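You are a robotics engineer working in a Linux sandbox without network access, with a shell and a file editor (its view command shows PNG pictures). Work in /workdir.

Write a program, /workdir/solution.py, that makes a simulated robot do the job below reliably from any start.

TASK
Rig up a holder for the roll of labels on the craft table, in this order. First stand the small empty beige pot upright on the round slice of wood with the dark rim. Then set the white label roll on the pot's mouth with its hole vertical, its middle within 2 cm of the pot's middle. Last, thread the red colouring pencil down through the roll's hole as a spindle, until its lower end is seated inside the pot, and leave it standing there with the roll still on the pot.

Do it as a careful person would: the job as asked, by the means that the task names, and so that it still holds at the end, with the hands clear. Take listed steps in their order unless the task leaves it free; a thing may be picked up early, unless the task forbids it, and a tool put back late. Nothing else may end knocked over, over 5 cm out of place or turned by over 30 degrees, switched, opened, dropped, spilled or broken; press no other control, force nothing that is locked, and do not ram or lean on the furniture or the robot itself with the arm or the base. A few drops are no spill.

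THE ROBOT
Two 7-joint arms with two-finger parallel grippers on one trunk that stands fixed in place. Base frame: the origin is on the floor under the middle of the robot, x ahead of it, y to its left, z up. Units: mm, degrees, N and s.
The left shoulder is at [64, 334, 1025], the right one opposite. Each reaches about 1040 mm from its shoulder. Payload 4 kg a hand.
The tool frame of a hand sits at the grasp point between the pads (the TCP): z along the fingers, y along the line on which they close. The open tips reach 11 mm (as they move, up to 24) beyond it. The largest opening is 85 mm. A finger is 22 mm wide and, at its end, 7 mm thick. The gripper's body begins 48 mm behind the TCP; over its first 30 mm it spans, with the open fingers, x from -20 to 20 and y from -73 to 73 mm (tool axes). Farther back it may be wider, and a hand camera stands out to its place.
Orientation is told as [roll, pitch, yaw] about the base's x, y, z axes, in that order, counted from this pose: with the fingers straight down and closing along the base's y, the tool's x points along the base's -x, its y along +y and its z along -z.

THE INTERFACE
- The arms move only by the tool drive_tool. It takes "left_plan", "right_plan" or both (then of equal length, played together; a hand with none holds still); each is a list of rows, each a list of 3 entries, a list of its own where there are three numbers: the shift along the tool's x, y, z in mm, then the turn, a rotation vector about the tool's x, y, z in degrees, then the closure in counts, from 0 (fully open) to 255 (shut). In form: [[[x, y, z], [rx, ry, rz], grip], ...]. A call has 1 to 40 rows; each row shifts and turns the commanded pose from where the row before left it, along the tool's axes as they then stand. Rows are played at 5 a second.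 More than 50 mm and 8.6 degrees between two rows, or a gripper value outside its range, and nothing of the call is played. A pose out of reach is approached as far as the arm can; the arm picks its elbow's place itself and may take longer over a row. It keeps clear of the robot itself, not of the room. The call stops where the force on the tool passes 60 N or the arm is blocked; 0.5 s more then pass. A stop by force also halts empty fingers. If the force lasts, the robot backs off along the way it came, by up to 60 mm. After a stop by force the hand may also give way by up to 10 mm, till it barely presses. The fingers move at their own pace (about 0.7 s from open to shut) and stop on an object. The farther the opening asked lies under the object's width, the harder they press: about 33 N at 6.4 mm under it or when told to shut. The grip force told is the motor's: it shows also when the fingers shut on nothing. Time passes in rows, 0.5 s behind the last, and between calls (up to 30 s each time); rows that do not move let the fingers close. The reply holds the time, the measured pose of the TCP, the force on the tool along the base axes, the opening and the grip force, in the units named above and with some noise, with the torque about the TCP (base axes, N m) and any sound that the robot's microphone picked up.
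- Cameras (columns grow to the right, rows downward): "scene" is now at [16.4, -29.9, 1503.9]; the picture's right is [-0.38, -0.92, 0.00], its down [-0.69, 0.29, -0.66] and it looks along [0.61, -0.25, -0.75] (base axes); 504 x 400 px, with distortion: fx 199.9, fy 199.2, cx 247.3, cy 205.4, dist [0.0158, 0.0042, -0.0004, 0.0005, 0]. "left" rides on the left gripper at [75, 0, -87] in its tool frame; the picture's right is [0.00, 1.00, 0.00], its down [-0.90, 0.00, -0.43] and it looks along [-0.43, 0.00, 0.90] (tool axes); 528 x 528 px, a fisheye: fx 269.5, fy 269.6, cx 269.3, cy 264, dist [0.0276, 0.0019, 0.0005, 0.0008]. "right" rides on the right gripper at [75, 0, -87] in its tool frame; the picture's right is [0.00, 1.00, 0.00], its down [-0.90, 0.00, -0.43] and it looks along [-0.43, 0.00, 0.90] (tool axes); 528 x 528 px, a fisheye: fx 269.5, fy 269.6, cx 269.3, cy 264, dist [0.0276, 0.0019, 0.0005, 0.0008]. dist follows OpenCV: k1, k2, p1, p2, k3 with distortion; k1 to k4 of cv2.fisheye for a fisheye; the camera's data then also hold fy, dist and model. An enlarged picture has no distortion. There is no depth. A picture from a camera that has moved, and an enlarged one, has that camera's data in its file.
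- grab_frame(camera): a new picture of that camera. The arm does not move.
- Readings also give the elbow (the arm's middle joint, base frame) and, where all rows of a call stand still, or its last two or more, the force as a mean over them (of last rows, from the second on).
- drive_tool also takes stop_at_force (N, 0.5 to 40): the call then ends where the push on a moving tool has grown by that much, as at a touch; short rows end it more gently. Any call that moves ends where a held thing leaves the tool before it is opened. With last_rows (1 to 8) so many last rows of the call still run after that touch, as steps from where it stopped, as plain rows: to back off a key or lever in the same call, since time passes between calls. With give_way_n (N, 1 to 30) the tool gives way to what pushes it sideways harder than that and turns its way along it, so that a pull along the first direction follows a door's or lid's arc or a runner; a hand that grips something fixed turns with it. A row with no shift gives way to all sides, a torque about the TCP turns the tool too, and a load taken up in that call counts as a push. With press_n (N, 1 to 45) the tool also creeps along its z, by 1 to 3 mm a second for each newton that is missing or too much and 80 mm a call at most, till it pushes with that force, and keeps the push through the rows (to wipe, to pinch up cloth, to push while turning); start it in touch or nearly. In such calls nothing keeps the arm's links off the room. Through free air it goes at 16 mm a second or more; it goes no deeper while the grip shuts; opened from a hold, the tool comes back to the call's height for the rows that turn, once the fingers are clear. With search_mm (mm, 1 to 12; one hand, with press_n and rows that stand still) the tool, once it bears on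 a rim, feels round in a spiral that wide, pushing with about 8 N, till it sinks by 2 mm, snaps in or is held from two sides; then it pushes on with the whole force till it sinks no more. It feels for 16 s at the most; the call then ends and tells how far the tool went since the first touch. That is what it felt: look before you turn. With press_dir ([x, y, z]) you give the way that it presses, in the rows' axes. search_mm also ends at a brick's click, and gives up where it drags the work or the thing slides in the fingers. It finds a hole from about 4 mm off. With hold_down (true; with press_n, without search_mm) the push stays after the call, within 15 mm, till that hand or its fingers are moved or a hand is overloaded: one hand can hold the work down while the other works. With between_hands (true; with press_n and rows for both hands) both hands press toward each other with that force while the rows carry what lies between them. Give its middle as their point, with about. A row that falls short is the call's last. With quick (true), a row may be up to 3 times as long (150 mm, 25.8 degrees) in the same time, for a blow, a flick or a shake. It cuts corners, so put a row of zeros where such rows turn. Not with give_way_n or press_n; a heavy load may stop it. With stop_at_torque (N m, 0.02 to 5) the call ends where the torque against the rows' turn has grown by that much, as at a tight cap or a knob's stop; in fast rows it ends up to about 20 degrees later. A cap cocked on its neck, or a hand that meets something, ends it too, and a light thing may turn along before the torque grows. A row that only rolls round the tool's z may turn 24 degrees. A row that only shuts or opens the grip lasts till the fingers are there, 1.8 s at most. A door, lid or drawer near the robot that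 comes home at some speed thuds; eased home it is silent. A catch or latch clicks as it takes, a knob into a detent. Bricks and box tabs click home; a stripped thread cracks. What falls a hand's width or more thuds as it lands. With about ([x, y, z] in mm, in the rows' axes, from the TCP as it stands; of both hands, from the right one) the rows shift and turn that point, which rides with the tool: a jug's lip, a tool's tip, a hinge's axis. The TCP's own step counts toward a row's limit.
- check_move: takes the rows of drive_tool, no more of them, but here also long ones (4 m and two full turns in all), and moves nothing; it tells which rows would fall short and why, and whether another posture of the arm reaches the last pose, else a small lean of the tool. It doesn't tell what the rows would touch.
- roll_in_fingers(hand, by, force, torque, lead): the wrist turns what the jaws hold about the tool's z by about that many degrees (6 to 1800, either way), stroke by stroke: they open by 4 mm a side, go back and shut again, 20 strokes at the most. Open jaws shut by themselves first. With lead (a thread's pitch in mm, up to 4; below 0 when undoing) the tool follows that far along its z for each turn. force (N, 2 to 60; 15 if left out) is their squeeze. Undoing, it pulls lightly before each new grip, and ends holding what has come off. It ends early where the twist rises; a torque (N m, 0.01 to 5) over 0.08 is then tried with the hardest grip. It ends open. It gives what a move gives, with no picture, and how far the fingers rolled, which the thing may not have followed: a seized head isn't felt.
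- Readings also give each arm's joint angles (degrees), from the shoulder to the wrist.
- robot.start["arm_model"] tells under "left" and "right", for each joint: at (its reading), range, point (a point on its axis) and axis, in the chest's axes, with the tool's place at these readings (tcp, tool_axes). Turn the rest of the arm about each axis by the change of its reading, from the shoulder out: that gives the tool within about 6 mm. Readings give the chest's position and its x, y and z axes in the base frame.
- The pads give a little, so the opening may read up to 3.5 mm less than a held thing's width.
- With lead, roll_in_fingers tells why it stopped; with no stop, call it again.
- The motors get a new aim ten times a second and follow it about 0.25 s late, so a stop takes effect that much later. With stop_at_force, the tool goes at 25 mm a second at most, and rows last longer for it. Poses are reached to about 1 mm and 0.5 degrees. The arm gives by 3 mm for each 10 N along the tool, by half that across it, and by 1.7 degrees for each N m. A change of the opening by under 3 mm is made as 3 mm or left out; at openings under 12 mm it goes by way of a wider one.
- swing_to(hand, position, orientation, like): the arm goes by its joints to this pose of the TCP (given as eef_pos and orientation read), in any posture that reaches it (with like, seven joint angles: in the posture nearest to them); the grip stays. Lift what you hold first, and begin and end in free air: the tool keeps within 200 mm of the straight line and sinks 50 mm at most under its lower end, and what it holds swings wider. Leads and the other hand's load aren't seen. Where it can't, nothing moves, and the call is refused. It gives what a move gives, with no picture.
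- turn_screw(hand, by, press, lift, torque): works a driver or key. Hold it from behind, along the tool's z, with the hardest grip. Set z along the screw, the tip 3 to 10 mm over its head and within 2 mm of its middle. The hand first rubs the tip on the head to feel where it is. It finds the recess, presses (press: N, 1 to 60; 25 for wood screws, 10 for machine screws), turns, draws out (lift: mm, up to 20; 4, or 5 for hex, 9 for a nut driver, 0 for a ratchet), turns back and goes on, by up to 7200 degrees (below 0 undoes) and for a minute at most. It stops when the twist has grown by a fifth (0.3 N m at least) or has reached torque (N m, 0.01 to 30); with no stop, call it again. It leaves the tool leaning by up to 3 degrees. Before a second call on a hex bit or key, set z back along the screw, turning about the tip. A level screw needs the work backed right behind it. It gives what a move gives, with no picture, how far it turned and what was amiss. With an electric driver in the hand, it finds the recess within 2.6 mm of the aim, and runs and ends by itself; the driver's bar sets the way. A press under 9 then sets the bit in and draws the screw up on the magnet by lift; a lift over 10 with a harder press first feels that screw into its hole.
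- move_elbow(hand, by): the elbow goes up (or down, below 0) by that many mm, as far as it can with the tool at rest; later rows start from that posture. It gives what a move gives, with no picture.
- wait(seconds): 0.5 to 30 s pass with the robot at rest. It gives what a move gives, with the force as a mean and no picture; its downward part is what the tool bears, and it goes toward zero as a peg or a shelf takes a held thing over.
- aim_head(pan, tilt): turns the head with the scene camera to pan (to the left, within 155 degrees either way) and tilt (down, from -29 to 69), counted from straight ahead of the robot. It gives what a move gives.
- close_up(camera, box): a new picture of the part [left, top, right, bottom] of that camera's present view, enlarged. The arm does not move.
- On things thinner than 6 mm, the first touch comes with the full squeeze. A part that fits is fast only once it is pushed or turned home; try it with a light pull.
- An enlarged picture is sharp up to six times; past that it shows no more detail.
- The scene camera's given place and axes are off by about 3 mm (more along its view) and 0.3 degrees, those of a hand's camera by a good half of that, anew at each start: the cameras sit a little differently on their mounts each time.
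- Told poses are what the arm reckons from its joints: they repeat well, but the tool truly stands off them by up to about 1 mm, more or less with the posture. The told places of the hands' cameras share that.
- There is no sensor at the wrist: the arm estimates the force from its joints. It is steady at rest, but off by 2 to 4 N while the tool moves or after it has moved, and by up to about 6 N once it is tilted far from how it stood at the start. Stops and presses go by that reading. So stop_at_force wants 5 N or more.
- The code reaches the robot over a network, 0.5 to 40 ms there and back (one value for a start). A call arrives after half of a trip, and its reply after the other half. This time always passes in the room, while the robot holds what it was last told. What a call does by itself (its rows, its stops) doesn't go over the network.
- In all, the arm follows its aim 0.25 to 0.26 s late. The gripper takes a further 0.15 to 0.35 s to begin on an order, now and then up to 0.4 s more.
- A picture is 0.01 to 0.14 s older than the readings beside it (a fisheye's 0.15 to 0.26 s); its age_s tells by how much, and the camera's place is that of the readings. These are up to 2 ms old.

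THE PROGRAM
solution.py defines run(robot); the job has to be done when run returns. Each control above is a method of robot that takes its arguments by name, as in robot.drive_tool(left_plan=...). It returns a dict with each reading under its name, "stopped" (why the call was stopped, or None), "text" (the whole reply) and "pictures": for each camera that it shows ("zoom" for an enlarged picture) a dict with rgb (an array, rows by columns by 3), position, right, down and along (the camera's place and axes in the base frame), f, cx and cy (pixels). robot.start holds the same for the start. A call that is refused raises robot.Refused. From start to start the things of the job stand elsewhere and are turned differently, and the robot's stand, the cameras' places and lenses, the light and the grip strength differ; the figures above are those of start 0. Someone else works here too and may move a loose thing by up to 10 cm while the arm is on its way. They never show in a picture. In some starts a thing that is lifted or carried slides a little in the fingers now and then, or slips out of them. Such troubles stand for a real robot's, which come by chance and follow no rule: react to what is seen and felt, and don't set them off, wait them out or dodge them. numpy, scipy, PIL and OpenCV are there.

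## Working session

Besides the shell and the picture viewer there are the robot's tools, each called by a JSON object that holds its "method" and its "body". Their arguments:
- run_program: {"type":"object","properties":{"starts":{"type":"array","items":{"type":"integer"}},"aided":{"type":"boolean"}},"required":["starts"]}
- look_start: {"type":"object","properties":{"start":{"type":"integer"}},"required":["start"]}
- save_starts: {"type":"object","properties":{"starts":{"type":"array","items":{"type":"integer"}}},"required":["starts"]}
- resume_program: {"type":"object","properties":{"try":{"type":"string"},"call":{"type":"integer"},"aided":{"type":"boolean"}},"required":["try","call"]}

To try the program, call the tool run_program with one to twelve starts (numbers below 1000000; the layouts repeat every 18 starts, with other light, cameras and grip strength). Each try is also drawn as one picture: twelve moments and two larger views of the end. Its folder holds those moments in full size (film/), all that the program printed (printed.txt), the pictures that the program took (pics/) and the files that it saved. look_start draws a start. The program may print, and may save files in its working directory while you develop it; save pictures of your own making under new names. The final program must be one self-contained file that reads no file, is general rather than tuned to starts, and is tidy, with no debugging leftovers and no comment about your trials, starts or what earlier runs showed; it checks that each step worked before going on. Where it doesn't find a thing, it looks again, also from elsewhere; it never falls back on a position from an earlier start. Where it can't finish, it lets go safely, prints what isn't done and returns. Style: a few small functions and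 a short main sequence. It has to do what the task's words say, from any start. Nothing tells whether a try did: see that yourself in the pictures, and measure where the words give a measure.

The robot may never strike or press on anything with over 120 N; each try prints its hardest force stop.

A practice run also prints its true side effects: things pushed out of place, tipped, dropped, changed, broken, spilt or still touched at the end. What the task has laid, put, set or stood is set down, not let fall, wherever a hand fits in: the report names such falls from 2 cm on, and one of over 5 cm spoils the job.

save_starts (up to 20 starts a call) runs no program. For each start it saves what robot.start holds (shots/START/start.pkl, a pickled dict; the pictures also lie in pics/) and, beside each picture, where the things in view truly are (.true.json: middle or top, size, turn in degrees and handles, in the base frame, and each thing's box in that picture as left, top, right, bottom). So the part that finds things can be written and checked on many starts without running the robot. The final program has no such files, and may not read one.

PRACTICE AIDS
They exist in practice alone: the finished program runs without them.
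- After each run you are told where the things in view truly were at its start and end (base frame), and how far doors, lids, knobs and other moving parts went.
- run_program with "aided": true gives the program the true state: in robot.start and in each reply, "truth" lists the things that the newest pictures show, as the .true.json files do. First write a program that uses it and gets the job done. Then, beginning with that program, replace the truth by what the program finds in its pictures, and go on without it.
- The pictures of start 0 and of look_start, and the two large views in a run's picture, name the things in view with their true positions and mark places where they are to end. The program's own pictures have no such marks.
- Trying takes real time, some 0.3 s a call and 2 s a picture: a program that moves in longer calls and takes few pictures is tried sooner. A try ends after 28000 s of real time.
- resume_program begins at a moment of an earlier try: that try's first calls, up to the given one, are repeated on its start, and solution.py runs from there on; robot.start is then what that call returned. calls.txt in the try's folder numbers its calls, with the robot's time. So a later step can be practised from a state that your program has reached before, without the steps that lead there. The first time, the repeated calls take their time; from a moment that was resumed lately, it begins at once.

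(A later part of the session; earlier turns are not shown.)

View /workdir/pics/a.png

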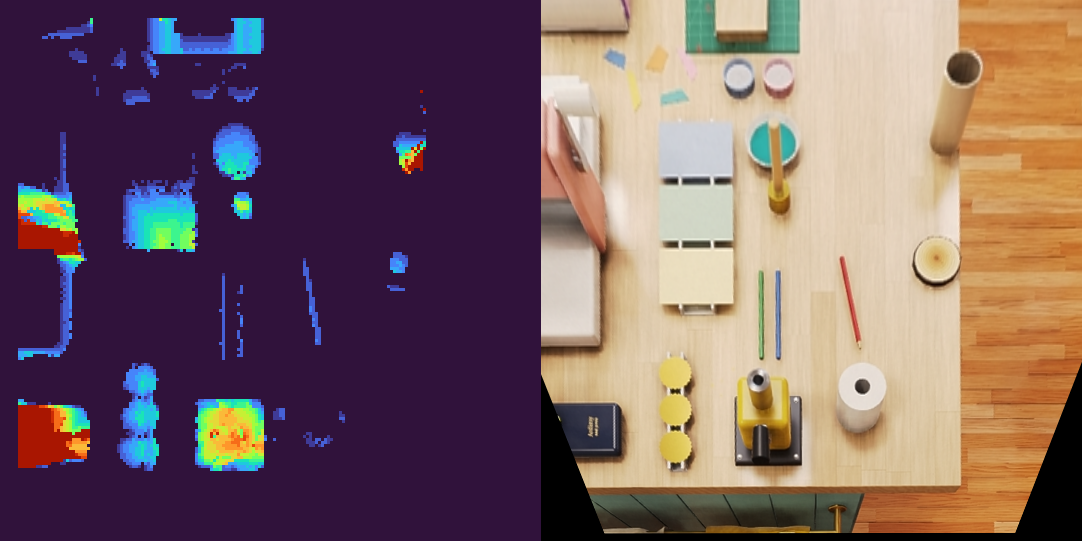

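```bash
cd /workdir && cat src.py
```

```text
"""Rig a holder for the label roll: pot on the wood round, roll on the pot, pencil through both.

A pose is (x, y, z, heading, tilt): the fingers close along a level line and lean by tilt from
straight down toward heading, which is also the side of the hand's camera. One hand works while
the other one and the head watch from afar.
"""
from collections import namedtuple
from itertools import product

import cv2
import numpy as np
from scipy import ndimage
from scipy.spatial import cKDTree
from scipy.spatial.transform import Rotation

TABLE = 860.0
TRAVEL = TABLE + 200
WORK_MIDDLE, WORK_REACH = (660.0, 0.0), 450
UPPER_ARM, FOREARM, WRIST_TO_TCP = 420.8, 314.4, 309.5
FULL_OPENING, FINGER_HALF_WIDTH, FINGER_REACH = 85.0, 11.0, 23.5
PENCIL_RED, PENCIL_POINT, PENCIL_RADIUS, PENCIL_HOLD = 143.0, 15.0, 3.5, 19.0
POT_FLOOR = 4.0
UP = np.array([0, 0, 1.0])
SPOKES = np.array([[np.cos(a), np.sin(a), 0] for a in np.linspace(0, 2 * np.pi, 36, endpoint=False)])

# Round things are known by their top faces. edge: the radius of the sharpest ring there.
# marks: (colour channel, darker radius, lighter radius, log contrast), the first across that ring.
# plain: two radii of like colour.
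Thing = namedtuple("Thing", "name radius height edge marks plain")
ROUND = Thing("wood round", 40, 8, 37, ((1, 39, 34, 0.15), (2, 4, 30, 0.4)), None)
COVERED_ROUND = ROUND._replace(marks=ROUND.marks[:1])
POT = Thing("pot", 28, 80, 24.7, ((1, 22, 27, 0.4), (0, 12, 27, 0.5)), None)
ROLL = Thing("label roll", 36, 60, 11.7, ((1, 9, 15, 0.3), (2, 8, 24, 0.4)), (18, 31))
POT_TOP = TABLE + ROUND.height + POT.height
ROLL_TOP = POT_TOP + ROLL.height


class Setback(Exception):
    """A step did not go as meant, and the table has to be looked at anew."""


def require(condition, otherwise):
    if not condition:
        raise Setback(otherwise)


# ---------------------------------------------------------------- geometry

def unit(vector):
    return vector / np.linalg.norm(vector)


def apart(a, b):
    """Level distance."""
    return np.linalg.norm(np.asarray(a)[..., :2] - np.asarray(b)[..., :2], axis=-1)


def at_height(place, z):
    """The point or pose at another height."""
    return np.array([*place[:2], z, *place[3:]], float)


def shifted(pose, by):
    return np.array([*(pose[:3] + by), *pose[3:]])


def axes(pose):
    return Rotation.from_euler("ZY", [pose[-2], -pose[-1]], degrees=True).as_matrix() * [1, -1, -1]


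def nearest_turn(angle, near):
    return near + (angle - near + 180) % 360 - 180


def subdivided(path, step, turn):
    """Poses along a path, at most step apart and turn degrees from each other."""
    poses = [path[0]]
    for a, b in zip(path, path[1:]):
        count = 1 + int(max(np.linalg.norm(b[:3] - a[:3]) / step, np.hypot(*(b[3:] - a[3:])) / turn))
        poses.extend(np.linspace(a, b, count + 1)[1:])
    return poses


def level_grid(centre, reach, step):
    offsets = np.arange(-reach, reach + step / 2, step)
    return centre + np.stack(np.meshgrid(offsets, offsets, [0], indexing="ij"), -1)[:, :, 0]


# ---------------------------------------------------------------- seeing

def project(view, points):
    """Pixels of base points, and whether the gripper and the lens mount leave them in sight."""
    frame = np.array([view["right"], view["down"], view["along"]])
    x, y, z = np.moveaxis((points - view["position"]) @ frame.T, -1, 0)
    r = np.hypot(x, y) + 1e-9
    angle = np.arctan2(r, z)
    t = angle if view.get("model") == "fisheye" else r / np.maximum(z, 1e-3)
    k = view.get("dist", (0, 0))
    scale = t * (1 + k[0] * t**2 + k[1] * t**4) / r
    pixels = np.stack([view["cx"] + view["f"] * scale * x, view["cy"] + view.get("fy", view["f"]) * scale * y], -1)
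    across, down = angle * x / r, angle * y / r
    past_fingers = (down < 0.09) | ((abs(across) < 0.29) & (down < 0.55))
    return pixels - 0.5, (angle < 1.05) & (past_fingers | (view["camera"] == "scene"))


def sample(view, points, image=None):
    """The picture's values at a grid of base points, and which of these it shows."""
    image = view["rgb"] if image is None else image
    pixels, seen = project(view, points)
    seen &= ((pixels >= 1) & (pixels < np.array(image.shape[1::-1]) - 2)).all(-1)
    return cv2.remap(image.astype(np.float32), pixels.astype(np.float32), None, cv2.INTER_LINEAR), seen


def likeness(view, thing, grid, step):
    """For each grid point, how well the thing's marks show all round it (1 at best, nan if unseen)."""
    colour, seen = sample(view, grid)
    shade = np.where(seen[..., None], np.log(colour + 25), np.nan)

    def ring(channel, radius):
        moves = [np.float32([[1, 0, -y], [0, 1, -x]]) for x, y, _ in SPOKES[::2] * radius / step]
        return np.array([cv2.warpAffine(shade[..., channel], move, seen.shape, borderValue=np.nan) for move in moves])

    scores = [np.clip((ring(channel, light) - ring(channel, dark)) / contrast, -1, 1).mean(0)
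              for channel, dark, light, contrast in thing.marks]
    if thing.plain:
        face = np.concatenate([ring(2, radius) for radius in thing.plain])
        scores.append(1.2 - 8 * np.minimum(abs(face - np.median(face, axis=0)), 0.2).mean(0))
    return np.min(scores, axis=0)


def fit_ring(view, thing, top):
    """Middle and seeming radius of the thing's sharpest ring near top in one picture, or None."""
    radii = thing.edge + np.arange(-7, 7.1, 0.2)
    sign = np.sign(thing.marks[0][2] - thing.marks[0][1])
    basis = np.column_stack([SPOKES[:, :2], np.ones(len(SPOKES))])
    for _ in range(3):
        colour, _ = sample(view, top + SPOKES[:, None] * radii[:, None])
        slope = sign * ndimage.gaussian_filter1d(colour[..., 1], 3, order=1, axis=1)
        found = radii[slope.argmax(1)] - thing.edge
        sharp = slope.max(1) > 0.8
        weights = sharp * 1.0
        for slack in (4, 2, 1, 1, 0.7, 0.7):
            fit = np.linalg.lstsq(basis * weights[:, None], found * weights, rcond=None)[0]
            misses = found - basis @ fit
            weights = sharp / (1 + (misses / slack) ** 2)
        top = top + [fit[0], fit[1], 0]
    return (top, thing.edge + fit[2]) if np.mean(sharp & (abs(misses) < 1.2)) > 0.5 else None


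def find(thing, views, centre, reach):
    """The middle of the thing's top face, sought within reach of centre and at its height, or None."""
    step, enough = 2.0, min(2, len(views))
    grid = level_grid(centre, reach + 42, step)
    scores = np.array([likeness(view, thing, grid, step) for view in views])
    eased = [cv2.dilate(np.fmax(score, 0), np.ones((7, 7), np.uint8)) for score in scores]
    seen = np.isfinite(scores)
    agreed = (eased * seen).sum(0) / np.maximum(seen.sum(0), enough)
    while agreed.max() > 0.45:
        nearby = apart(grid, grid[np.unravel_index(agreed.argmax(), agreed.shape)]) < 16
        rings = [(fit_ring(view, thing, grid[nearby][score[nearby].argmax()]), view["position"])
                 for view, score in zip(views, np.fmax(scores, 0)) if score[nearby].max() > 0.4]
        good = [(ring[0], np.linalg.norm(ring[0] - eye) ** -2) for ring, eye in rings
                if ring and abs(ring[1] - thing.edge) < 2]
        if len(good) >= enough:
            return np.average([top for top, _ in good], axis=0, weights=[weight for _, weight in good])
        agreed[nearby] = 0
    return None


def shows_red(view, grid):
    r, g, b = np.moveaxis(sample(view, grid.reshape(len(grid), -1, 3))[0], -1, 0)
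    return ((r - 2 * g + b > 0.3 * r + 10) & (r > 1.4 * b)).reshape(grid.shape[:-1])


def red_rods(views, grid):
    """The two ends of each slim red body that all views show in a grid of points, longest first."""
    red = np.all([shows_red(view, grid) for view in views], axis=0)
    labels, _ = ndimage.label(red, np.ones((3,) * red.ndim))
    rods = []
    for index, box in enumerate(ndimage.find_objects(labels), 1):
        points = grid[box][labels[box] == index]
        if len(points) > 30:
            middle = points.mean(0)
            spread, directions = np.linalg.eigh(np.cov(points.T))
            along = (points - middle) @ directions[:, 2]
            if spread[1] < 4.5**2:
                rods.append(middle + np.outer([along.min(), along.max()], directions[:, 2]))
    return sorted(rods, key=lambda ends: -np.linalg.norm(ends[1] - ends[0]))


def find_pencil(views, centre, reach):
    """The ends of the pencil's red part where it lies on the table, or None."""
    grid = level_grid(at_height(centre, TABLE + PENCIL_RADIUS), reach, max(0.5, reach / 350))
    rods = (ends for view in views for ends in red_rods([view], grid))
    return next((ends for ends in rods if abs(apart(*ends) - PENCIL_RED) < 12), None)


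def pointedness(view, end, other):
    """How strongly a wooden point stands out from the table beyond this end of the red part."""
    out = unit(end - other)
    strip = end + np.arange(-6, 6.1, 0.5)[:, None, None] * np.cross(out, UP) + np.arange(4, 11, 0.5)[:, None] * out
    return np.ptp(np.log(sample(view, strip)[0][..., 2] + 25).mean(1))


def bare_table(view, grid):
    """Mask of the pixels that have the colour of the table top."""
    colour, seen = sample(view, grid)
    usual = np.median(colour[seen & (apart(grid, WORK_MIDDLE) < WORK_REACH / 2)], axis=0)
    r, g, b = np.moveaxis(np.log((cv2.GaussianBlur(view["rgb"], (0, 0), 0.7) + 20.0) / (usual + 20)), -1, 0)
    return (abs(r - g - 0.3 * (g - b)) < 0.06) & (-0.2 < g - b) & (g - b < 0.16) & (g > -0.25)


def map_clutter(views):
    """Points that fill the space on the table behind which the views show no bare table."""
    grid = level_grid(at_height(WORK_MIDDLE, TABLE), WORK_REACH, 5.0)
    masks = [bare_table(view, grid) for view in views]
    heights = np.arange(0, 170, 10)
    free = np.zeros((len(heights), *grid.shape[:2]), int)
    for (layer, height), (view, mask) in product(zip(free, heights), zip(views, masks)):
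        bare, seen = sample(view, grid + height * UP, mask)
        layer += seen & (bare > 0.8)
    labels, _ = ndimage.label(free[0] >= 2)
    top = np.argwhere(labels == np.bincount(labels[labels > 0]).argmax())
    table = cv2.fillConvexPoly(np.zeros(labels.shape, np.uint8), cv2.convexHull(top[:, ::-1].astype(np.int32)), 1)
    layer, row, column = np.nonzero(np.cumprod(free < 2, axis=0) * ndimage.binary_erosion(table, iterations=6))
    return grid[row, column] + heights[layer, None] * UP


# ---------------------------------------------------------------- the hands

class Hand:
    def __init__(self, robot, name):
        self.robot, self.name, self.side = robot, name, 1 if name == "left" else -1
        mount = robot.start["arm_model"][name]["point"][0]
        self.shoulder = robot.start["chest position"] + at_height(mount, 0)
        self.post = np.array([450, 470 * self.side, TABLE + 360, -60 * self.side, 58])
        self.closure = 0
        self.read(robot.start)

    def bearing(self, point):
        return np.degrees(np.arctan2(point[1] - self.shoulder[1], point[0] - self.shoulder[0]))

    def read(self, reply):
        """Take in the readings, with the heading unwound as the wrist is; give why the call stopped."""
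        place, joints = reply[self.name + "_eef_pos"], reply[self.name + "_joint angles"]
        turn = Rotation.from_euler("xyz", reply[self.name + "_orientation"], degrees=True)
        self.axes = a = turn.as_matrix() * [-1, 1, -1]
        twist = self.bearing(place) - self.side * (joints[4] + joints[6])
        heading = nearest_turn(np.degrees(np.arctan2(a[0, 1], -a[1, 1])), twist)
        self.pose = np.array([*place, heading, np.degrees(np.arctan2(a[2, 0], -a[2, 2]))])
        self.width = reply[self.name + "_grip_width"]
        return reply["stopped"]

    def posture(self, pose):
        """Joint angles for a pose, with the elbow up and somewhat outward."""
        tool, s = axes(pose), self.side
        span = pose[:3] - WRIST_TO_TCP * tool[:, 2] - self.shoulder
        bend = np.arccos(np.clip((span @ span - UPPER_ARM**2 - FOREARM**2) / (2 * UPPER_ARM * FOREARM), -1, 1))
        rise = np.arctan2(FOREARM * np.sin(bend), UPPER_ARM + FOREARM * np.cos(bend))
        line = [np.arctan2(span[1], span[0]), np.arccos(unit(span)[2]), -0.5 * s]
        upper = Rotation.from_euler("ZYZ", line) * Rotation.from_euler("Y", -rise)
        wrist = (upper * Rotation.from_euler("Y", bend)).inv() * Rotation.from_matrix(tool * [-1, -1, 1])
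        return np.degrees([*upper.as_euler("ZYZ"), bend, *wrist.as_euler("ZYZ")]) * [-s, 1, s, 1, s, 1, s]

    def strain(self, pose):
        """0 for an easy pose, 1 near the end of the elbow's or the wrist's travel."""
        joints = self.posture(pose)
        return max(0, (32 - joints[3]) / 20, (joints[3] - 122) / 20, (joints[5] - 97) / 20)

    def raised(self, pose, z):
        """The pose at height z, drawn toward the shoulder as far as the arm needs."""
        pose, inward = at_height(pose, z), unit(at_height(self.shoulder - pose[:3], 0))
        for _ in range(25):
            if np.linalg.norm(pose[:3] - WRIST_TO_TCP * axes(pose)[:, 2] - self.shoulder) < 710:
                break
            pose = shifted(pose, 10 * inward)
        return pose

    def rows(self, poses):
        at, frame, rows = self.pose[:3], self.axes, []
        for pose in poses:
            turn = Rotation.from_matrix(frame.T @ axes(pose)).as_rotvec(degrees=True)
            rows.append([(frame.T @ (pose[:3] - at)).tolist(), turn.tolist(), self.closure])
            at, frame = pose[:3], axes(pose)
        return {self.name + "_plan": rows}

    def can_follow(self, path):
        reply = self.robot.check_move(**self.rows(subdivided([self.pose, *path], 400, 40)[1:]))
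        return "fall short" not in reply["text"]

    def move(self, goal, step=40.0, **options):
        """Go straight to the goal, easing in and out, and come to rest; give why it stopped, or None."""
        way = goal - self.pose
        count = int(np.ceil(1.5 * max(np.linalg.norm(way[:3]) / step, np.hypot(*way[3:]) / 7, 0.5)))
        share = np.minimum(np.arange(1, count + 2) / count, 1)
        poses = self.pose + np.outer(share**2 * (3 - 2 * share), way)
        for first in range(0, len(poses), 40):
            stopped = self.read(self.robot.drive_tool(**self.rows(poses[first:first + 40]), **options))
            if stopped:
                return stopped
        return None

    def follow(self, *path, step=40.0, **options):
        for pose in path:
            stopped = self.move(pose, step, **options)
            require(not stopped, f"the {self.name} hand was stopped: {stopped}")
            require(np.linalg.norm(self.pose[:3] - pose[:3]) < 8, f"the {self.name} hand fell short")

    def feel_down(self, z):
        """Sink gently to height z or to a touch; give whether it touched."""
        return bool(self.move(at_height(self.pose, z), 1.2, stop_at_force=6))

    def swing(self, pose):
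        turn = Rotation.from_matrix(axes(pose) * [-1, 1, -1]).as_euler("xyz", degrees=True)
< truncated lines 316-379 >
...      for hand in self.hands:
            for x in (400, 640):
                hand.swing(np.array([x, 130 * hand.side, TABLE + 310, -15 * hand.side, 20]))
                views.append(self.snap(hand.name))
            hand.park()
        return views

    def take_stock(self):
        """Find the things; give how many of the job's three steps are done."""
        views = self.watch(at_height(WORK_MIDDLE, TABLE + 30), WORK_REACH) + self.overfly()
        self.tops, self.pencil = {}, find_pencil(views, WORK_MIDDLE, WORK_REACH)

        def seek(thing, z, near=WORK_MIDDLE, reach=WORK_REACH):
            top = find(thing, views, at_height(near, z), reach)
            if top is not None:
                self.tops[thing.name] = top
            return top is not None

        stacked = seek(ROLL, ROLL_TOP)
        if stacked:
            self.tops[POT.name] = at_height(self.tops[ROLL.name], POT_TOP)
        else:
            require(seek(ROLL, TABLE + ROLL.height), "the label roll is not to be seen upright")
            require(seek(POT, TABLE + POT.height + ROUND.height / 2), "the pot is not to be seen upright")
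        pot = self.tops[POT.name]
        require(seek(COVERED_ROUND, TABLE + ROUND.height, pot, 50) or seek(ROUND, TABLE + ROUND.height),
                "the wood round is not to be seen")
        offset = apart(pot, self.tops[ROUND.name])
        pot[2] = POT_TOP if offset < ROUND.radius else TABLE + POT.height
        self.clutter = self.without_things(map_clutter(views))
        if stacked:
            return 3 if self.pencil is None and is_threaded(self) else 2
        return int(offset < ROUND.radius - POT.radius)

    def without_things(self, points):
        for thing in (ROUND, POT, ROLL):
            points = points[apart(points, self.tops[thing.name]) > thing.radius + 22]
        if self.pencil is not None:
            line = np.linspace(*self.pencil, 30)
            points = points[apart(points[:, None], line).min(1) > 14]
        return points

    def obstacles(self, but=None):
        """The clutter and the walls of the round things, save the one in hand."""
        walls = [self.tops[thing.name] + thing.radius * SPOKES - depth * UP
                 for thing in (ROUND, POT, ROLL) if thing != but for depth in range(0, thing.height, 6)]
        return cKDTree(np.vstack([self.clutter, *walls]))


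# ---------------------------------------------------------------- stacking pot and roll

def holding(top, stance):
    """The pose that holds a round thing a little under its top; stance is (heading, tilt)."""
    return np.array([*(top - 22 * UP - 3 * axes(stance)[:, 2]), *stance])


def way_down(hand, pose):
    """From the travelling height, by way of a stop just over the thing, to the pose that holds it."""
    return [hand.raised(pose, TRAVEL), shifted(pose, 55 * UP), pose]


def best_stance(hand, top, tilt, obstacles):
    """Cost and stance of the best way down to a thing with this top."""
    options = []
    for offset in range(-75, 76, 15):
        stance = (hand.bearing(top) + offset, tilt)
        path = way_down(hand, holding(top, stance))
        options.append((cost(hand, path, hand_balls(FULL_OPENING), obstacles) + (offset / 150) ** 2, stance))
    return min(options)


def carry_route(hand, thing, start, end, obstacles):
    """The lowest clear route for a held thing: up, to just short of its support, and over that."""
    rim = (start[:3] + (22 - thing.height) * UP + 3 * axes(start)[:, 2] + thing.radius * SPOKES[::4] - start[:3])
    balls = np.vstack([hand_balls(2 * thing.radius), np.column_stack([rim @ axes(start), np.zeros(len(rim))])])
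    short = end + (start - end) * min(1, 105 / max(apart(start, end), 1))
    routes = []
    for lift in (25, 60, 105, 160):
        low = max(TABLE + thing.height - 22 + lift, start[2] + 5)
        high = max(low, end[2] + 17)
        route = [at_height(start, low), at_height(short, low), at_height(short, high), at_height(end, high)]
        routes.append((cost(hand, route, balls, obstacles) + lift / 300, route))
    return min(routes, key=lambda option: option[0])[1]


def plan_stacking(bench, thing, support, obstacles):
    """The hand and its stances for taking the thing and for setting it on the support."""
    top, goal = bench.tops[thing.name], bench.tops[support.name] + thing.height * UP
    plans = []
    for hand, tilt in product(bench.hands, range(20, 81, 10)):
        (pick_cost, pick), (place_cost, place) = (best_stance(hand, at, tilt, obstacles) for at in (top, goal))
        plans.append((pick_cost + place_cost + ((tilt - 40) / 100) ** 2, hand, pick, place))
    for _, hand, pick, place in sorted(plans, key=lambda plan: plan[0])[:8]:
        to_pick, to_place = way_down(hand, holding(top, pick)), way_down(hand, holding(goal, place))
        route = carry_route(hand, thing, to_pick[-1], to_place[-1], obstacles)
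        if hand.can_follow([to_place[0], *to_pick, *route, to_place[-1]]):
            return hand, pick, place
    raise Setback(f"no hand can bring the {thing.name} to the {support.name}")


def look_closely(bench, hand, thing, top):
    """The thing's top as the working hand's camera sees it, if it is still about where it was."""
    found = find(thing, [bench.snap(hand.name)], top, 20)
    require(found is not None and apart(found, top) < 20, f"the {thing.name} is no longer where it was")
    return found


def pick_up(bench, hand, thing, stance):
    top = bench.tops[thing.name]
    for stop in range(2):
        hand.follow(way_down(hand, holding(top, stance))[stop])
        top = look_closely(bench, hand, thing, top)
    _, over, pose = way_down(hand, holding(top, stance))
    hand.follow(over)
    hand.follow(pose, step=5, stop_at_force=8)
    require(apart(look_closely(bench, hand, thing, top), top) < 5, f"the {thing.name} is not between the fingers")
    hand.grip(2 * thing.radius - 5)
    require(hand.width > 2 * thing.radius - 4, f"the fingers missed the {thing.name}")
    return top


def held_top(bench, hand, thing):
    """The middle of the held thing's top; how large its ring looks tells how far it is."""
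    view = bench.snap(hand.name)
    ring = fit_ring(view, thing, hand.pose[:3] + 22 * UP + 3 * hand.axes[:, 2])
    require(ring, f"the {thing.name} is not in the hand")
    return view["position"] + (ring[0] - view["position"]) * thing.edge / ring[1]


def set_down(bench, hand, thing, goal):
    """Lower the held thing until it stands with its top at goal, and let go."""
    shift = goal - held_top(bench, hand, thing)
    end = shifted(hand.pose, shift)
    hand.follow(at_height(end, hand.pose[2]), step=10)
    hand.follow(shifted(end, 7 * UP), step=5, stop_at_force=8)
    require(hand.feel_down(end[2] - 7), f"nothing bears the {thing.name}")
    hand.grip(FULL_OPENING)
    hand.follow(shifted(hand.pose, 55 * UP), step=15)


def stack(bench, thing, support):
    obstacles = bench.obstacles(but=thing)
    hand, pick, place = plan_stacking(bench, thing, support, obstacles)
    seat = bench.tops[support.name]
    hand.follow(way_down(hand, holding(seat + thing.height * UP, place))[0])
    seat = look_closely(bench, hand, support, seat)
    top = pick_up(bench, hand, thing, pick)
    for _ in range(3):
        route = carry_route(hand, thing, hand.pose, holding(seat + thing.height * UP, place), obstacles)
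        hand.follow(*route[:3], step=25)
        seen = find(support, bench.watch(seat, 140, busy=hand), seat, 110)
        require(seen is not None, f"the {support.name} is not to be seen")
        if apart(seen, seat) < 9:
            break
        seat = seen
    hand.follow(route[3], step=25)
    set_down(bench, hand, thing, seat + thing.height * UP)


# ---------------------------------------------------------------- threading the pencil

def whole_pencil(red_ends):
    """Blunt end and point, from the ends of the red part given in that order."""
    return red_ends + np.outer([0, PENCIL_POINT], unit(red_ends[1] - red_ends[0]))


def pinching(held, free, tilt, near):
    """The pose that pinches the lying pencil at its held end, with the camera beyond that end."""
    out = unit(held - free)
    stance = (nearest_turn(np.degrees(np.arctan2(out[1], out[0])), near), tilt)
    tool = axes(stance)
    tip = held - PENCIL_HOLD * out + FINGER_HALF_WIDTH * tool[:, 0]
    tip[2] = TABLE + FINGER_HALF_WIDTH * abs(tool[2, 0])
    return np.array([*(tip - FINGER_REACH * tool[:, 2]), *stance])


def bringing(tip, place, stance):
    """The pose that has the point tip of the tool frame at place."""
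    return np.array([*(place - axes(stance) @ tip), *stance])


def pencil_route(hand, pinch, free, hole, offset):
    """From the pinch up, round and upright to over the hole, and down to the pot's floor."""
    tip = (free - pinch[:3]) @ axes(pinch)
    stance = (hand.bearing(hole) + offset, pinch[4] + 90)
    over = bringing(tip, hole + 20 * UP, stance)
    turning = hand.raised(np.array([*(pinch + over)[:3] / 2, stance[0], 35]), TRAVEL + 90)
    seated = bringing(tip, at_height(hole, TABLE + ROUND.height + POT_FLOOR), stance)
    return [hand.raised(pinch, pinch[2] + 60), hand.raised(pinch, TRAVEL), turning, over, seated]


def plan_threading(bench, ends):
    """The hand, the end to hold (0 or 1), its pinch and its stance over the hole."""
    obstacles, hole, balls, plans = bench.obstacles(), bench.tops[ROLL.name], hand_balls(20), []
    for hand, end, tilt in product(bench.hands, (0, 1), (0, -10, -20, 6, 12)):
        pinch = pinching(ends[end], ends[1 - end], tilt, hand.bearing(ends[end]))
        routes = {offset: pencil_route(hand, pinch, ends[1 - end], hole, offset) for offset in range(-60, 61, 15)}
        last_cost, offset = min((cost(hand, route[3:], balls[1:], obstacles) + (offset / 150) ** 2, offset)
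                                for offset, route in routes.items())
        first_cost = cost(hand, [pinch, *routes[offset][:3]], balls, obstacles)
        awkward = 0.8 * end + (tilt / 30) ** 2 + max(tilt, 0) / 40
        plans.append((first_cost + last_cost + awkward, hand, end, pinch, offset))
    for _, hand, end, pinch, offset in sorted(plans, key=lambda plan: plan[0])[:8]:
        for turn in sorted((0, 360, -360), key=lambda turn: abs(pinch[3] + turn - hand.bearing(pinch)))[:2]:
            wound = pinch + [0, 0, 0, turn, 0]
            route = pencil_route(hand, wound, ends[1 - end], hole, offset)
            if hand.can_follow([route[1], route[0], wound, *route]):
                return hand, end, wound, offset
    raise Setback("no hand can bring the pencil to the roll")


def pinch_pencil(bench, hand, red_ends, end, pinch):
    """Take the pencil by one end; give where its other end lies."""
    for z in (TRAVEL, pinch[2] + 60):
        hand.follow(hand.raised(pinch, z))
        seen = find_pencil([bench.snap(hand.name)], red_ends.mean(0), 110)
        require(seen is not None and apart(seen.mean(0), red_ends.mean(0)) < 20, "the pencil is no longer where it was")
        red_ends = seen if apart(seen[0], red_ends[0]) < apart(seen[1], red_ends[0]) else seen[::-1]
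        ends = whole_pencil(red_ends)
        pinch = pinching(ends[end], ends[1 - end], pinch[4], pinch[3])
    hand.grip(24)
    hand.follow(shifted(pinch, 25 * UP))
    hand.follow(shifted(pinch, 5 * UP), step=5, stop_at_force=8)
    hand.feel_down(pinch[2] - 3)
    hand.move(shifted(hand.pose, 1.5 * UP))
    hand.grip(0)
    require(4 < hand.width < 10, "the fingers missed the pencil")
    return ends[1 - end]


def views_on_hole(bench, hole, centre, reach, busy=None):
    """Views from afar, each shifted so that it shows the roll's hole at hole."""
    views = []
    for view in bench.watch(centre, reach, busy):
        seen = find(ROLL, [view], hole, 14)
        if seen is not None:
            views.append(dict(view, position=view["position"] + hole - seen))
    return views


def rod_over(views, hole, heights):
    """Lower and upper end of the longest red rod at these heights over the hole, or None."""
    rods = red_rods(views, np.array([level_grid(hole + height * UP, 60, 1.5) for height in heights]))
    return rods[0][np.argsort(rods[0][:, 2])] if rods else None


def aim_pencil(bench, hand, hole, bare):
    """Bring the pencil upright over the hole; bare is its length under the red part. Give its lower end."""
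    for _ in range(4):
        views = views_on_hole(bench, hole, hole + 70 * UP, 125, busy=hand)
        rod = rod_over(views, hole, np.arange(2, 150, 1.5)) if len(views) == 2 else None
        require(rod is not None and rod[1, 2] - rod[0, 2] > 50, "the pencil is not to be seen over the roll")
        down = unit(rod[0] - rod[1])
        low = rod[0] + bare * down
        lean = np.degrees(np.arcsin(down @ np.cross(UP, hand.axes[:, 1])))
        if apart(low, hole) < 2 and abs(lean) < 2:
            return low
        stance = (hand.pose[3], hand.pose[4] - lean)
        hand.follow(bringing((low - hand.pose[:3]) @ hand.axes, hole + 15 * UP, stance), step=10)
    raise Setback("the pencil does not stay over the hole")


def thread(bench):
    require(bench.pencil is not None, "the red pencil is not to be seen")
    views = bench.watch(bench.pencil.mean(0), 110)
    rods = [(view, find_pencil([view], bench.pencil.mean(0), 110)) for view in views]
    way = bench.pencil[1] - bench.pencil[0]
    vote = sum(np.sign((rod[1] - rod[0]) @ way) * (pointedness(view, *rod[::-1]) - pointedness(view, *rod))
               for view, rod in rods if rod is not None)
    red_ends = bench.pencil if vote > 0 else bench.pencil[::-1]
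    hand, end, pinch, offset = plan_threading(bench, whole_pencil(red_ends))
    free = pinch_pencil(bench, hand, red_ends, end, pinch)
    hole = bench.tops[ROLL.name]
    hand.follow(*pencil_route(hand, hand.pose, free, hole, offset)[:-1], step=25)
    low = aim_pencil(bench, hand, hole, 0 if end else PENCIL_POINT)
    entered = hand.pose[2] - (low[2] - hole[2]) - 10
    seated = hand.pose[2] - (low[2] - TABLE - ROUND.height - POT_FLOOR)
    hand.follow(at_height(hand.pose, entered), step=2, stop_at_force=6)
    hand.follow(at_height(hand.pose, seated + 8), step=5, stop_at_force=6)
    hand.feel_down(seated - 3)
    hand.grip(35)
    hand.follow(shifted(hand.pose, 45 * UP), step=8)


def is_threaded(bench):
    hole = bench.tops[ROLL.name]
    views = bench.watch(hole, 70)
    return sum(shows_red(view, level_grid(hole, 16, 1.0)).sum() > 20 for view in views) >= 2


def run(robot):
    bench = Bench(robot)
    steps = [lambda: stack(bench, POT, ROUND), lambda: stack(bench, ROLL, POT), lambda: thread(bench)]
    done = 0
    for _ in range(6):
        try:
            done = bench.take_stock()
            if done == len(steps):
                print("The holder is rigged.")
                return
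            steps[done]()
        except (Setback, robot.Refused) as setback:
            print("Setback:", setback)
        for hand in bench.hands:
            hand.park()
    print("Not done:", done)
```

```bash
cd /workdir && cat dbg.py && cat build.sh && cat off.py && cat lay.py && ls runs
```

```text
# ================= development logging (not part of the final program)
import functools, pickle, traceback
_LOG = open("log.txt", "w")
_S = {"t": 0, "truth": {}}
def _r(x):
    if isinstance(x, np.ndarray): return np.round(x, 1).tolist()
    if isinstance(x, (float, np.floating)): return round(float(x), 1)
    if isinstance(x, Thing): return x.name
    if isinstance(x, Hand): return x.name
    if isinstance(x, (list, tuple)): return [_r(v) for v in x]
    if isinstance(x, dict): return x.get("camera", "dict")
    if isinstance(x, (Bench, cKDTree)): return "."
    return x
def _log(*a): print(f"[{_S['t']:6.1f}]", *a, file=_LOG, flush=True)
def _wrap(name, args=True):
    f = globals()[name]
    @functools.wraps(f)
    def g(*a, **k):
        out = f(*a, **k)
        _log(name, _r(a) if args else "", "->", _r(out))
        return out
    globals()[name] = g
for _n in _WRAPPED if "_WRAPPED" in globals() else "find find_pencil plan_stacking plan_threading held_top rod_over aim_pencil is_threaded pointedness carry_route".split():
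    if _n in globals(): _wrap(_n)
class _Proxy:
    def __init__(s, robot): s._r = robot; s.start = robot.start; s.Refused = robot.Refused; s.n = 0
    def __getattr__(s, name):
        f = getattr(s._r, name)
        def g(**k):
            s.n += 1
            try: r = f(**k)
            except Exception as e:
                _log(f"#{s.n}", name, "REFUSED", e); raise
            _S["t"] = r.get("time", _S["t"])
            h = k.get("hand") or ("left" if "left_plan" in k else "right" if "right_plan" in k else None)
            if name == "check_move": _log(f"#{s.n}", name, h, r["text"][:260])
            elif h:
                opts = {a: b for a, b in k.items() if a in ("stop_at_force",)}
                extra = [l for l in r["text"].split("\n") if "sound" in l or "hear" in l or "micro" in l]
                _log(f"#{s.n}", name, h[0], r[h + "_eef_pos"], r[h + "_orientation"], "q", [round(q) for q in r[h + "_joint angles"]], "F", r[h + "_wrist_force"], "w", r[h + "_grip_width"], r[h + "_finger_force"], opts or "", r["stopped"] or "", extra or "")
            else: _log(f"#{s.n}", name, k)
            seen = set()
            for t in r.get("truth") or []:
                if t["name"] in ("stir stick pot", "wood round", "label roll") or (t["name"] == "colouring pencil" and t["name"] not in seen):
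                    seen.add(t["name"]); v = (t["centre"], t.get("yaw"), t.get("tilt"), t.get("foot_top_z"))
                    if _S["truth"].get(t["name"]) != v:
                        _S["truth"][t["name"]] = v; _log("      TRUE", t["name"], *v)
            return r
        return g
_run = run
def run(robot):
    try: _run(_Proxy(robot))
    except Exception:
        _log(traceback.format_exc()); raise
#!/bin/sh
cat src.py dbg.py > solution.py && python3 -m py_compile solution.py
import glob,json,pickle,sys,re,time
exec(open('src.py').read())
def load(f,camera=None):
    p=json.load(open(f.replace('.png','.json')))
    p={k:(np.array(v) if isinstance(v,list) else v) for k,v in p.items()}
    p['rgb']=cv2.imread(f)[...,::-1].copy()
    pos=p['position']
    p['camera']='scene' if pos[2]>1450 else 'hand'
    return p
def pics(run): return sorted(f for f in glob.glob(f'runs/{run}/pics/*.png'))
def hmap(C,scale=3):
    H=np.zeros((181,181))
    for p in C: 
        i,j=int((p[0]-210)/5+.5),int((p[1]+450)/5+.5); H[i,j]=max(H[i,j],p[2]-850)
    return cv2.resize(cv2.applyColorMap((H*255/180).astype(np.uint8),cv2.COLORMAP_TURBO)[::-1,::-1],None,fx=scale,fy=scale,interpolation=0)
import json,pickle,sys
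for s in range(18):
    d=pickle.load(open(f'shots/{s}/start.pkl','rb'))
    print('---',s,'L',d['left_eef_pos'],d['left_orientation'],'R',d['right_eef_pos'],d['right_orientation'],d['head pan, tilt'],d['chest position'],d['chest axes'][0])
    seen={}
    for c in ['scene','left','right']:
        t=json.load(open(f'shots/{s}/pics/000_{c}.true.json'))
        for th in t['things']:
            k=(th['name'],tuple(th['centre']))
            seen.setdefault(k,[th,''])[1]+=c[0]
    for k,(th,c) in seen.items():
        if 'foil' in k[0] or 'crank' in k[0]: continue
        print('   ',th['name'],th['centre'],th.get('size'),th.get('yaw'),th.get('tilt'),th.get('foot_top_z'),c)
002_start0
003_start0
003_start1
003_start2
004_start3
004_start7
005_start0
```

```bash
cd /workdir && sed -n 310,385p src.py
```

```text
        """Sink gently to height z or to a touch; give whether it touched."""
        return bool(self.move(at_height(self.pose, z), 1.2, stop_at_force=6))

    def swing(self, pose):
        turn = Rotation.from_matrix(axes(pose) * [-1, 1, -1]).as_euler("xyz", degrees=True)
        self.read(self.robot.swing_to(hand=self.name, position=pose[:3].tolist(), orientation=turn.tolist(),
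                                      like=self.posture(pose).tolist()))

    def grip(self, opening):
        self.closure = int(np.clip(round(255 * (1 - opening / FULL_OPENING)), 0, 255))
        self.read(self.robot.drive_tool(**{self.name + "_plan": [[[0, 0, 0], [0, 0, 0], self.closure]]}))

    def park(self):
        """Leave upward and take the post from which this hand watches the table."""
        if np.linalg.norm(self.pose - self.post) > 5:
            if self.pose[2] < TRAVEL + 40:
                self.move(self.raised(self.pose, min(self.pose[2] + 70, TRAVEL + 40)))
                self.move(self.raised(self.pose, TRAVEL + 90))
            self.grip(FULL_OPENING)
            self.swing(self.post)


def hand_balls(opening):
    """Balls (x, y, z, radius) in the tool frame that cover fingers, gripper, cameras and wrist."""
    finger = [(opening / 2 + 4, 8, 11), (opening / 2 + 9, -15, 14), (opening / 4 + 35, -42, 18), (50, -68, 20)]
    trunk = [(0, 0, -z, radius) for z, radius in ((70, 28), (105, 40), (150, 47), (200, 47), (255, 50), (310, 55))]
    return np.array([(0, side * y, z, radius) for side in (1, -1) for y, z, radius in finger]
                    + trunk + [(65, 0, -90, 28), (50, 0, -165, 40)])


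def cost(hand, path, balls, obstacles):
    """How hard a path is on the arm, and how near it brings the balls to the obstacles."""
    centres = [pose[:3] + balls[:, :3] @ axes(pose).T for pose in subdivided(path, 25, 15)]
    gaps = obstacles.query(centres, distance_upper_bound=90)[0].min(0) - balls[:, 3]
    return 2 * max(map(hand.strain, path)) ** 3 + np.sum(np.maximum(1 - gaps / 25, 0) ** 3)


# ---------------------------------------------------------------- the table as a whole

class Bench:
    """The robot's hands and cameras, and where the things were last seen."""

    def __init__(self, robot):
        self.robot = robot
        self.hands = [Hand(robot, "left"), Hand(robot, "right")]
        self.tops, self.pencil = {}, None
        for hand in self.hands:
            hand.park()
        robot.aim_head(pan=0, tilt=46)
        self.posts = [self.snap(camera) for camera in ("scene", "left", "right")]

    def snap(self, camera):
        return dict(self.robot.grab_frame(camera=camera)["pictures"][camera], camera=camera)

    def watch(self, centre, reach, busy=None):
        """Enlarged views of the space round centre from the head and from the hands that are not busy."""
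        views = []
        for post in self.posts:
            if busy is None or post["camera"] != busy.name:
                pixels, _ = project(post, centre + reach * np.vstack([SPOKES, UP * 0.7, UP * -0.7]))
                box = np.clip([pixels.min(0), pixels.max(0)], 0, post["rgb"].shape[1::-1]).astype(int).ravel()
                reply = self.robot.close_up(camera=post["camera"], box=box.tolist())
                views.append(dict(reply["pictures"]["zoom"], camera=post["camera"]))
        return views

    def overfly(self):
        """Views of the table from above, by both hands."""
        views = []
        for hand in self.hands:
            for x in (400, 640):
                hand.swing(np.array([x, 130 * hand.side, TABLE + 310, -15 * hand.side, 20]))
                views.append(self.snap(hand.name))
            hand.park()
        return views

    def take_stock(self):
```

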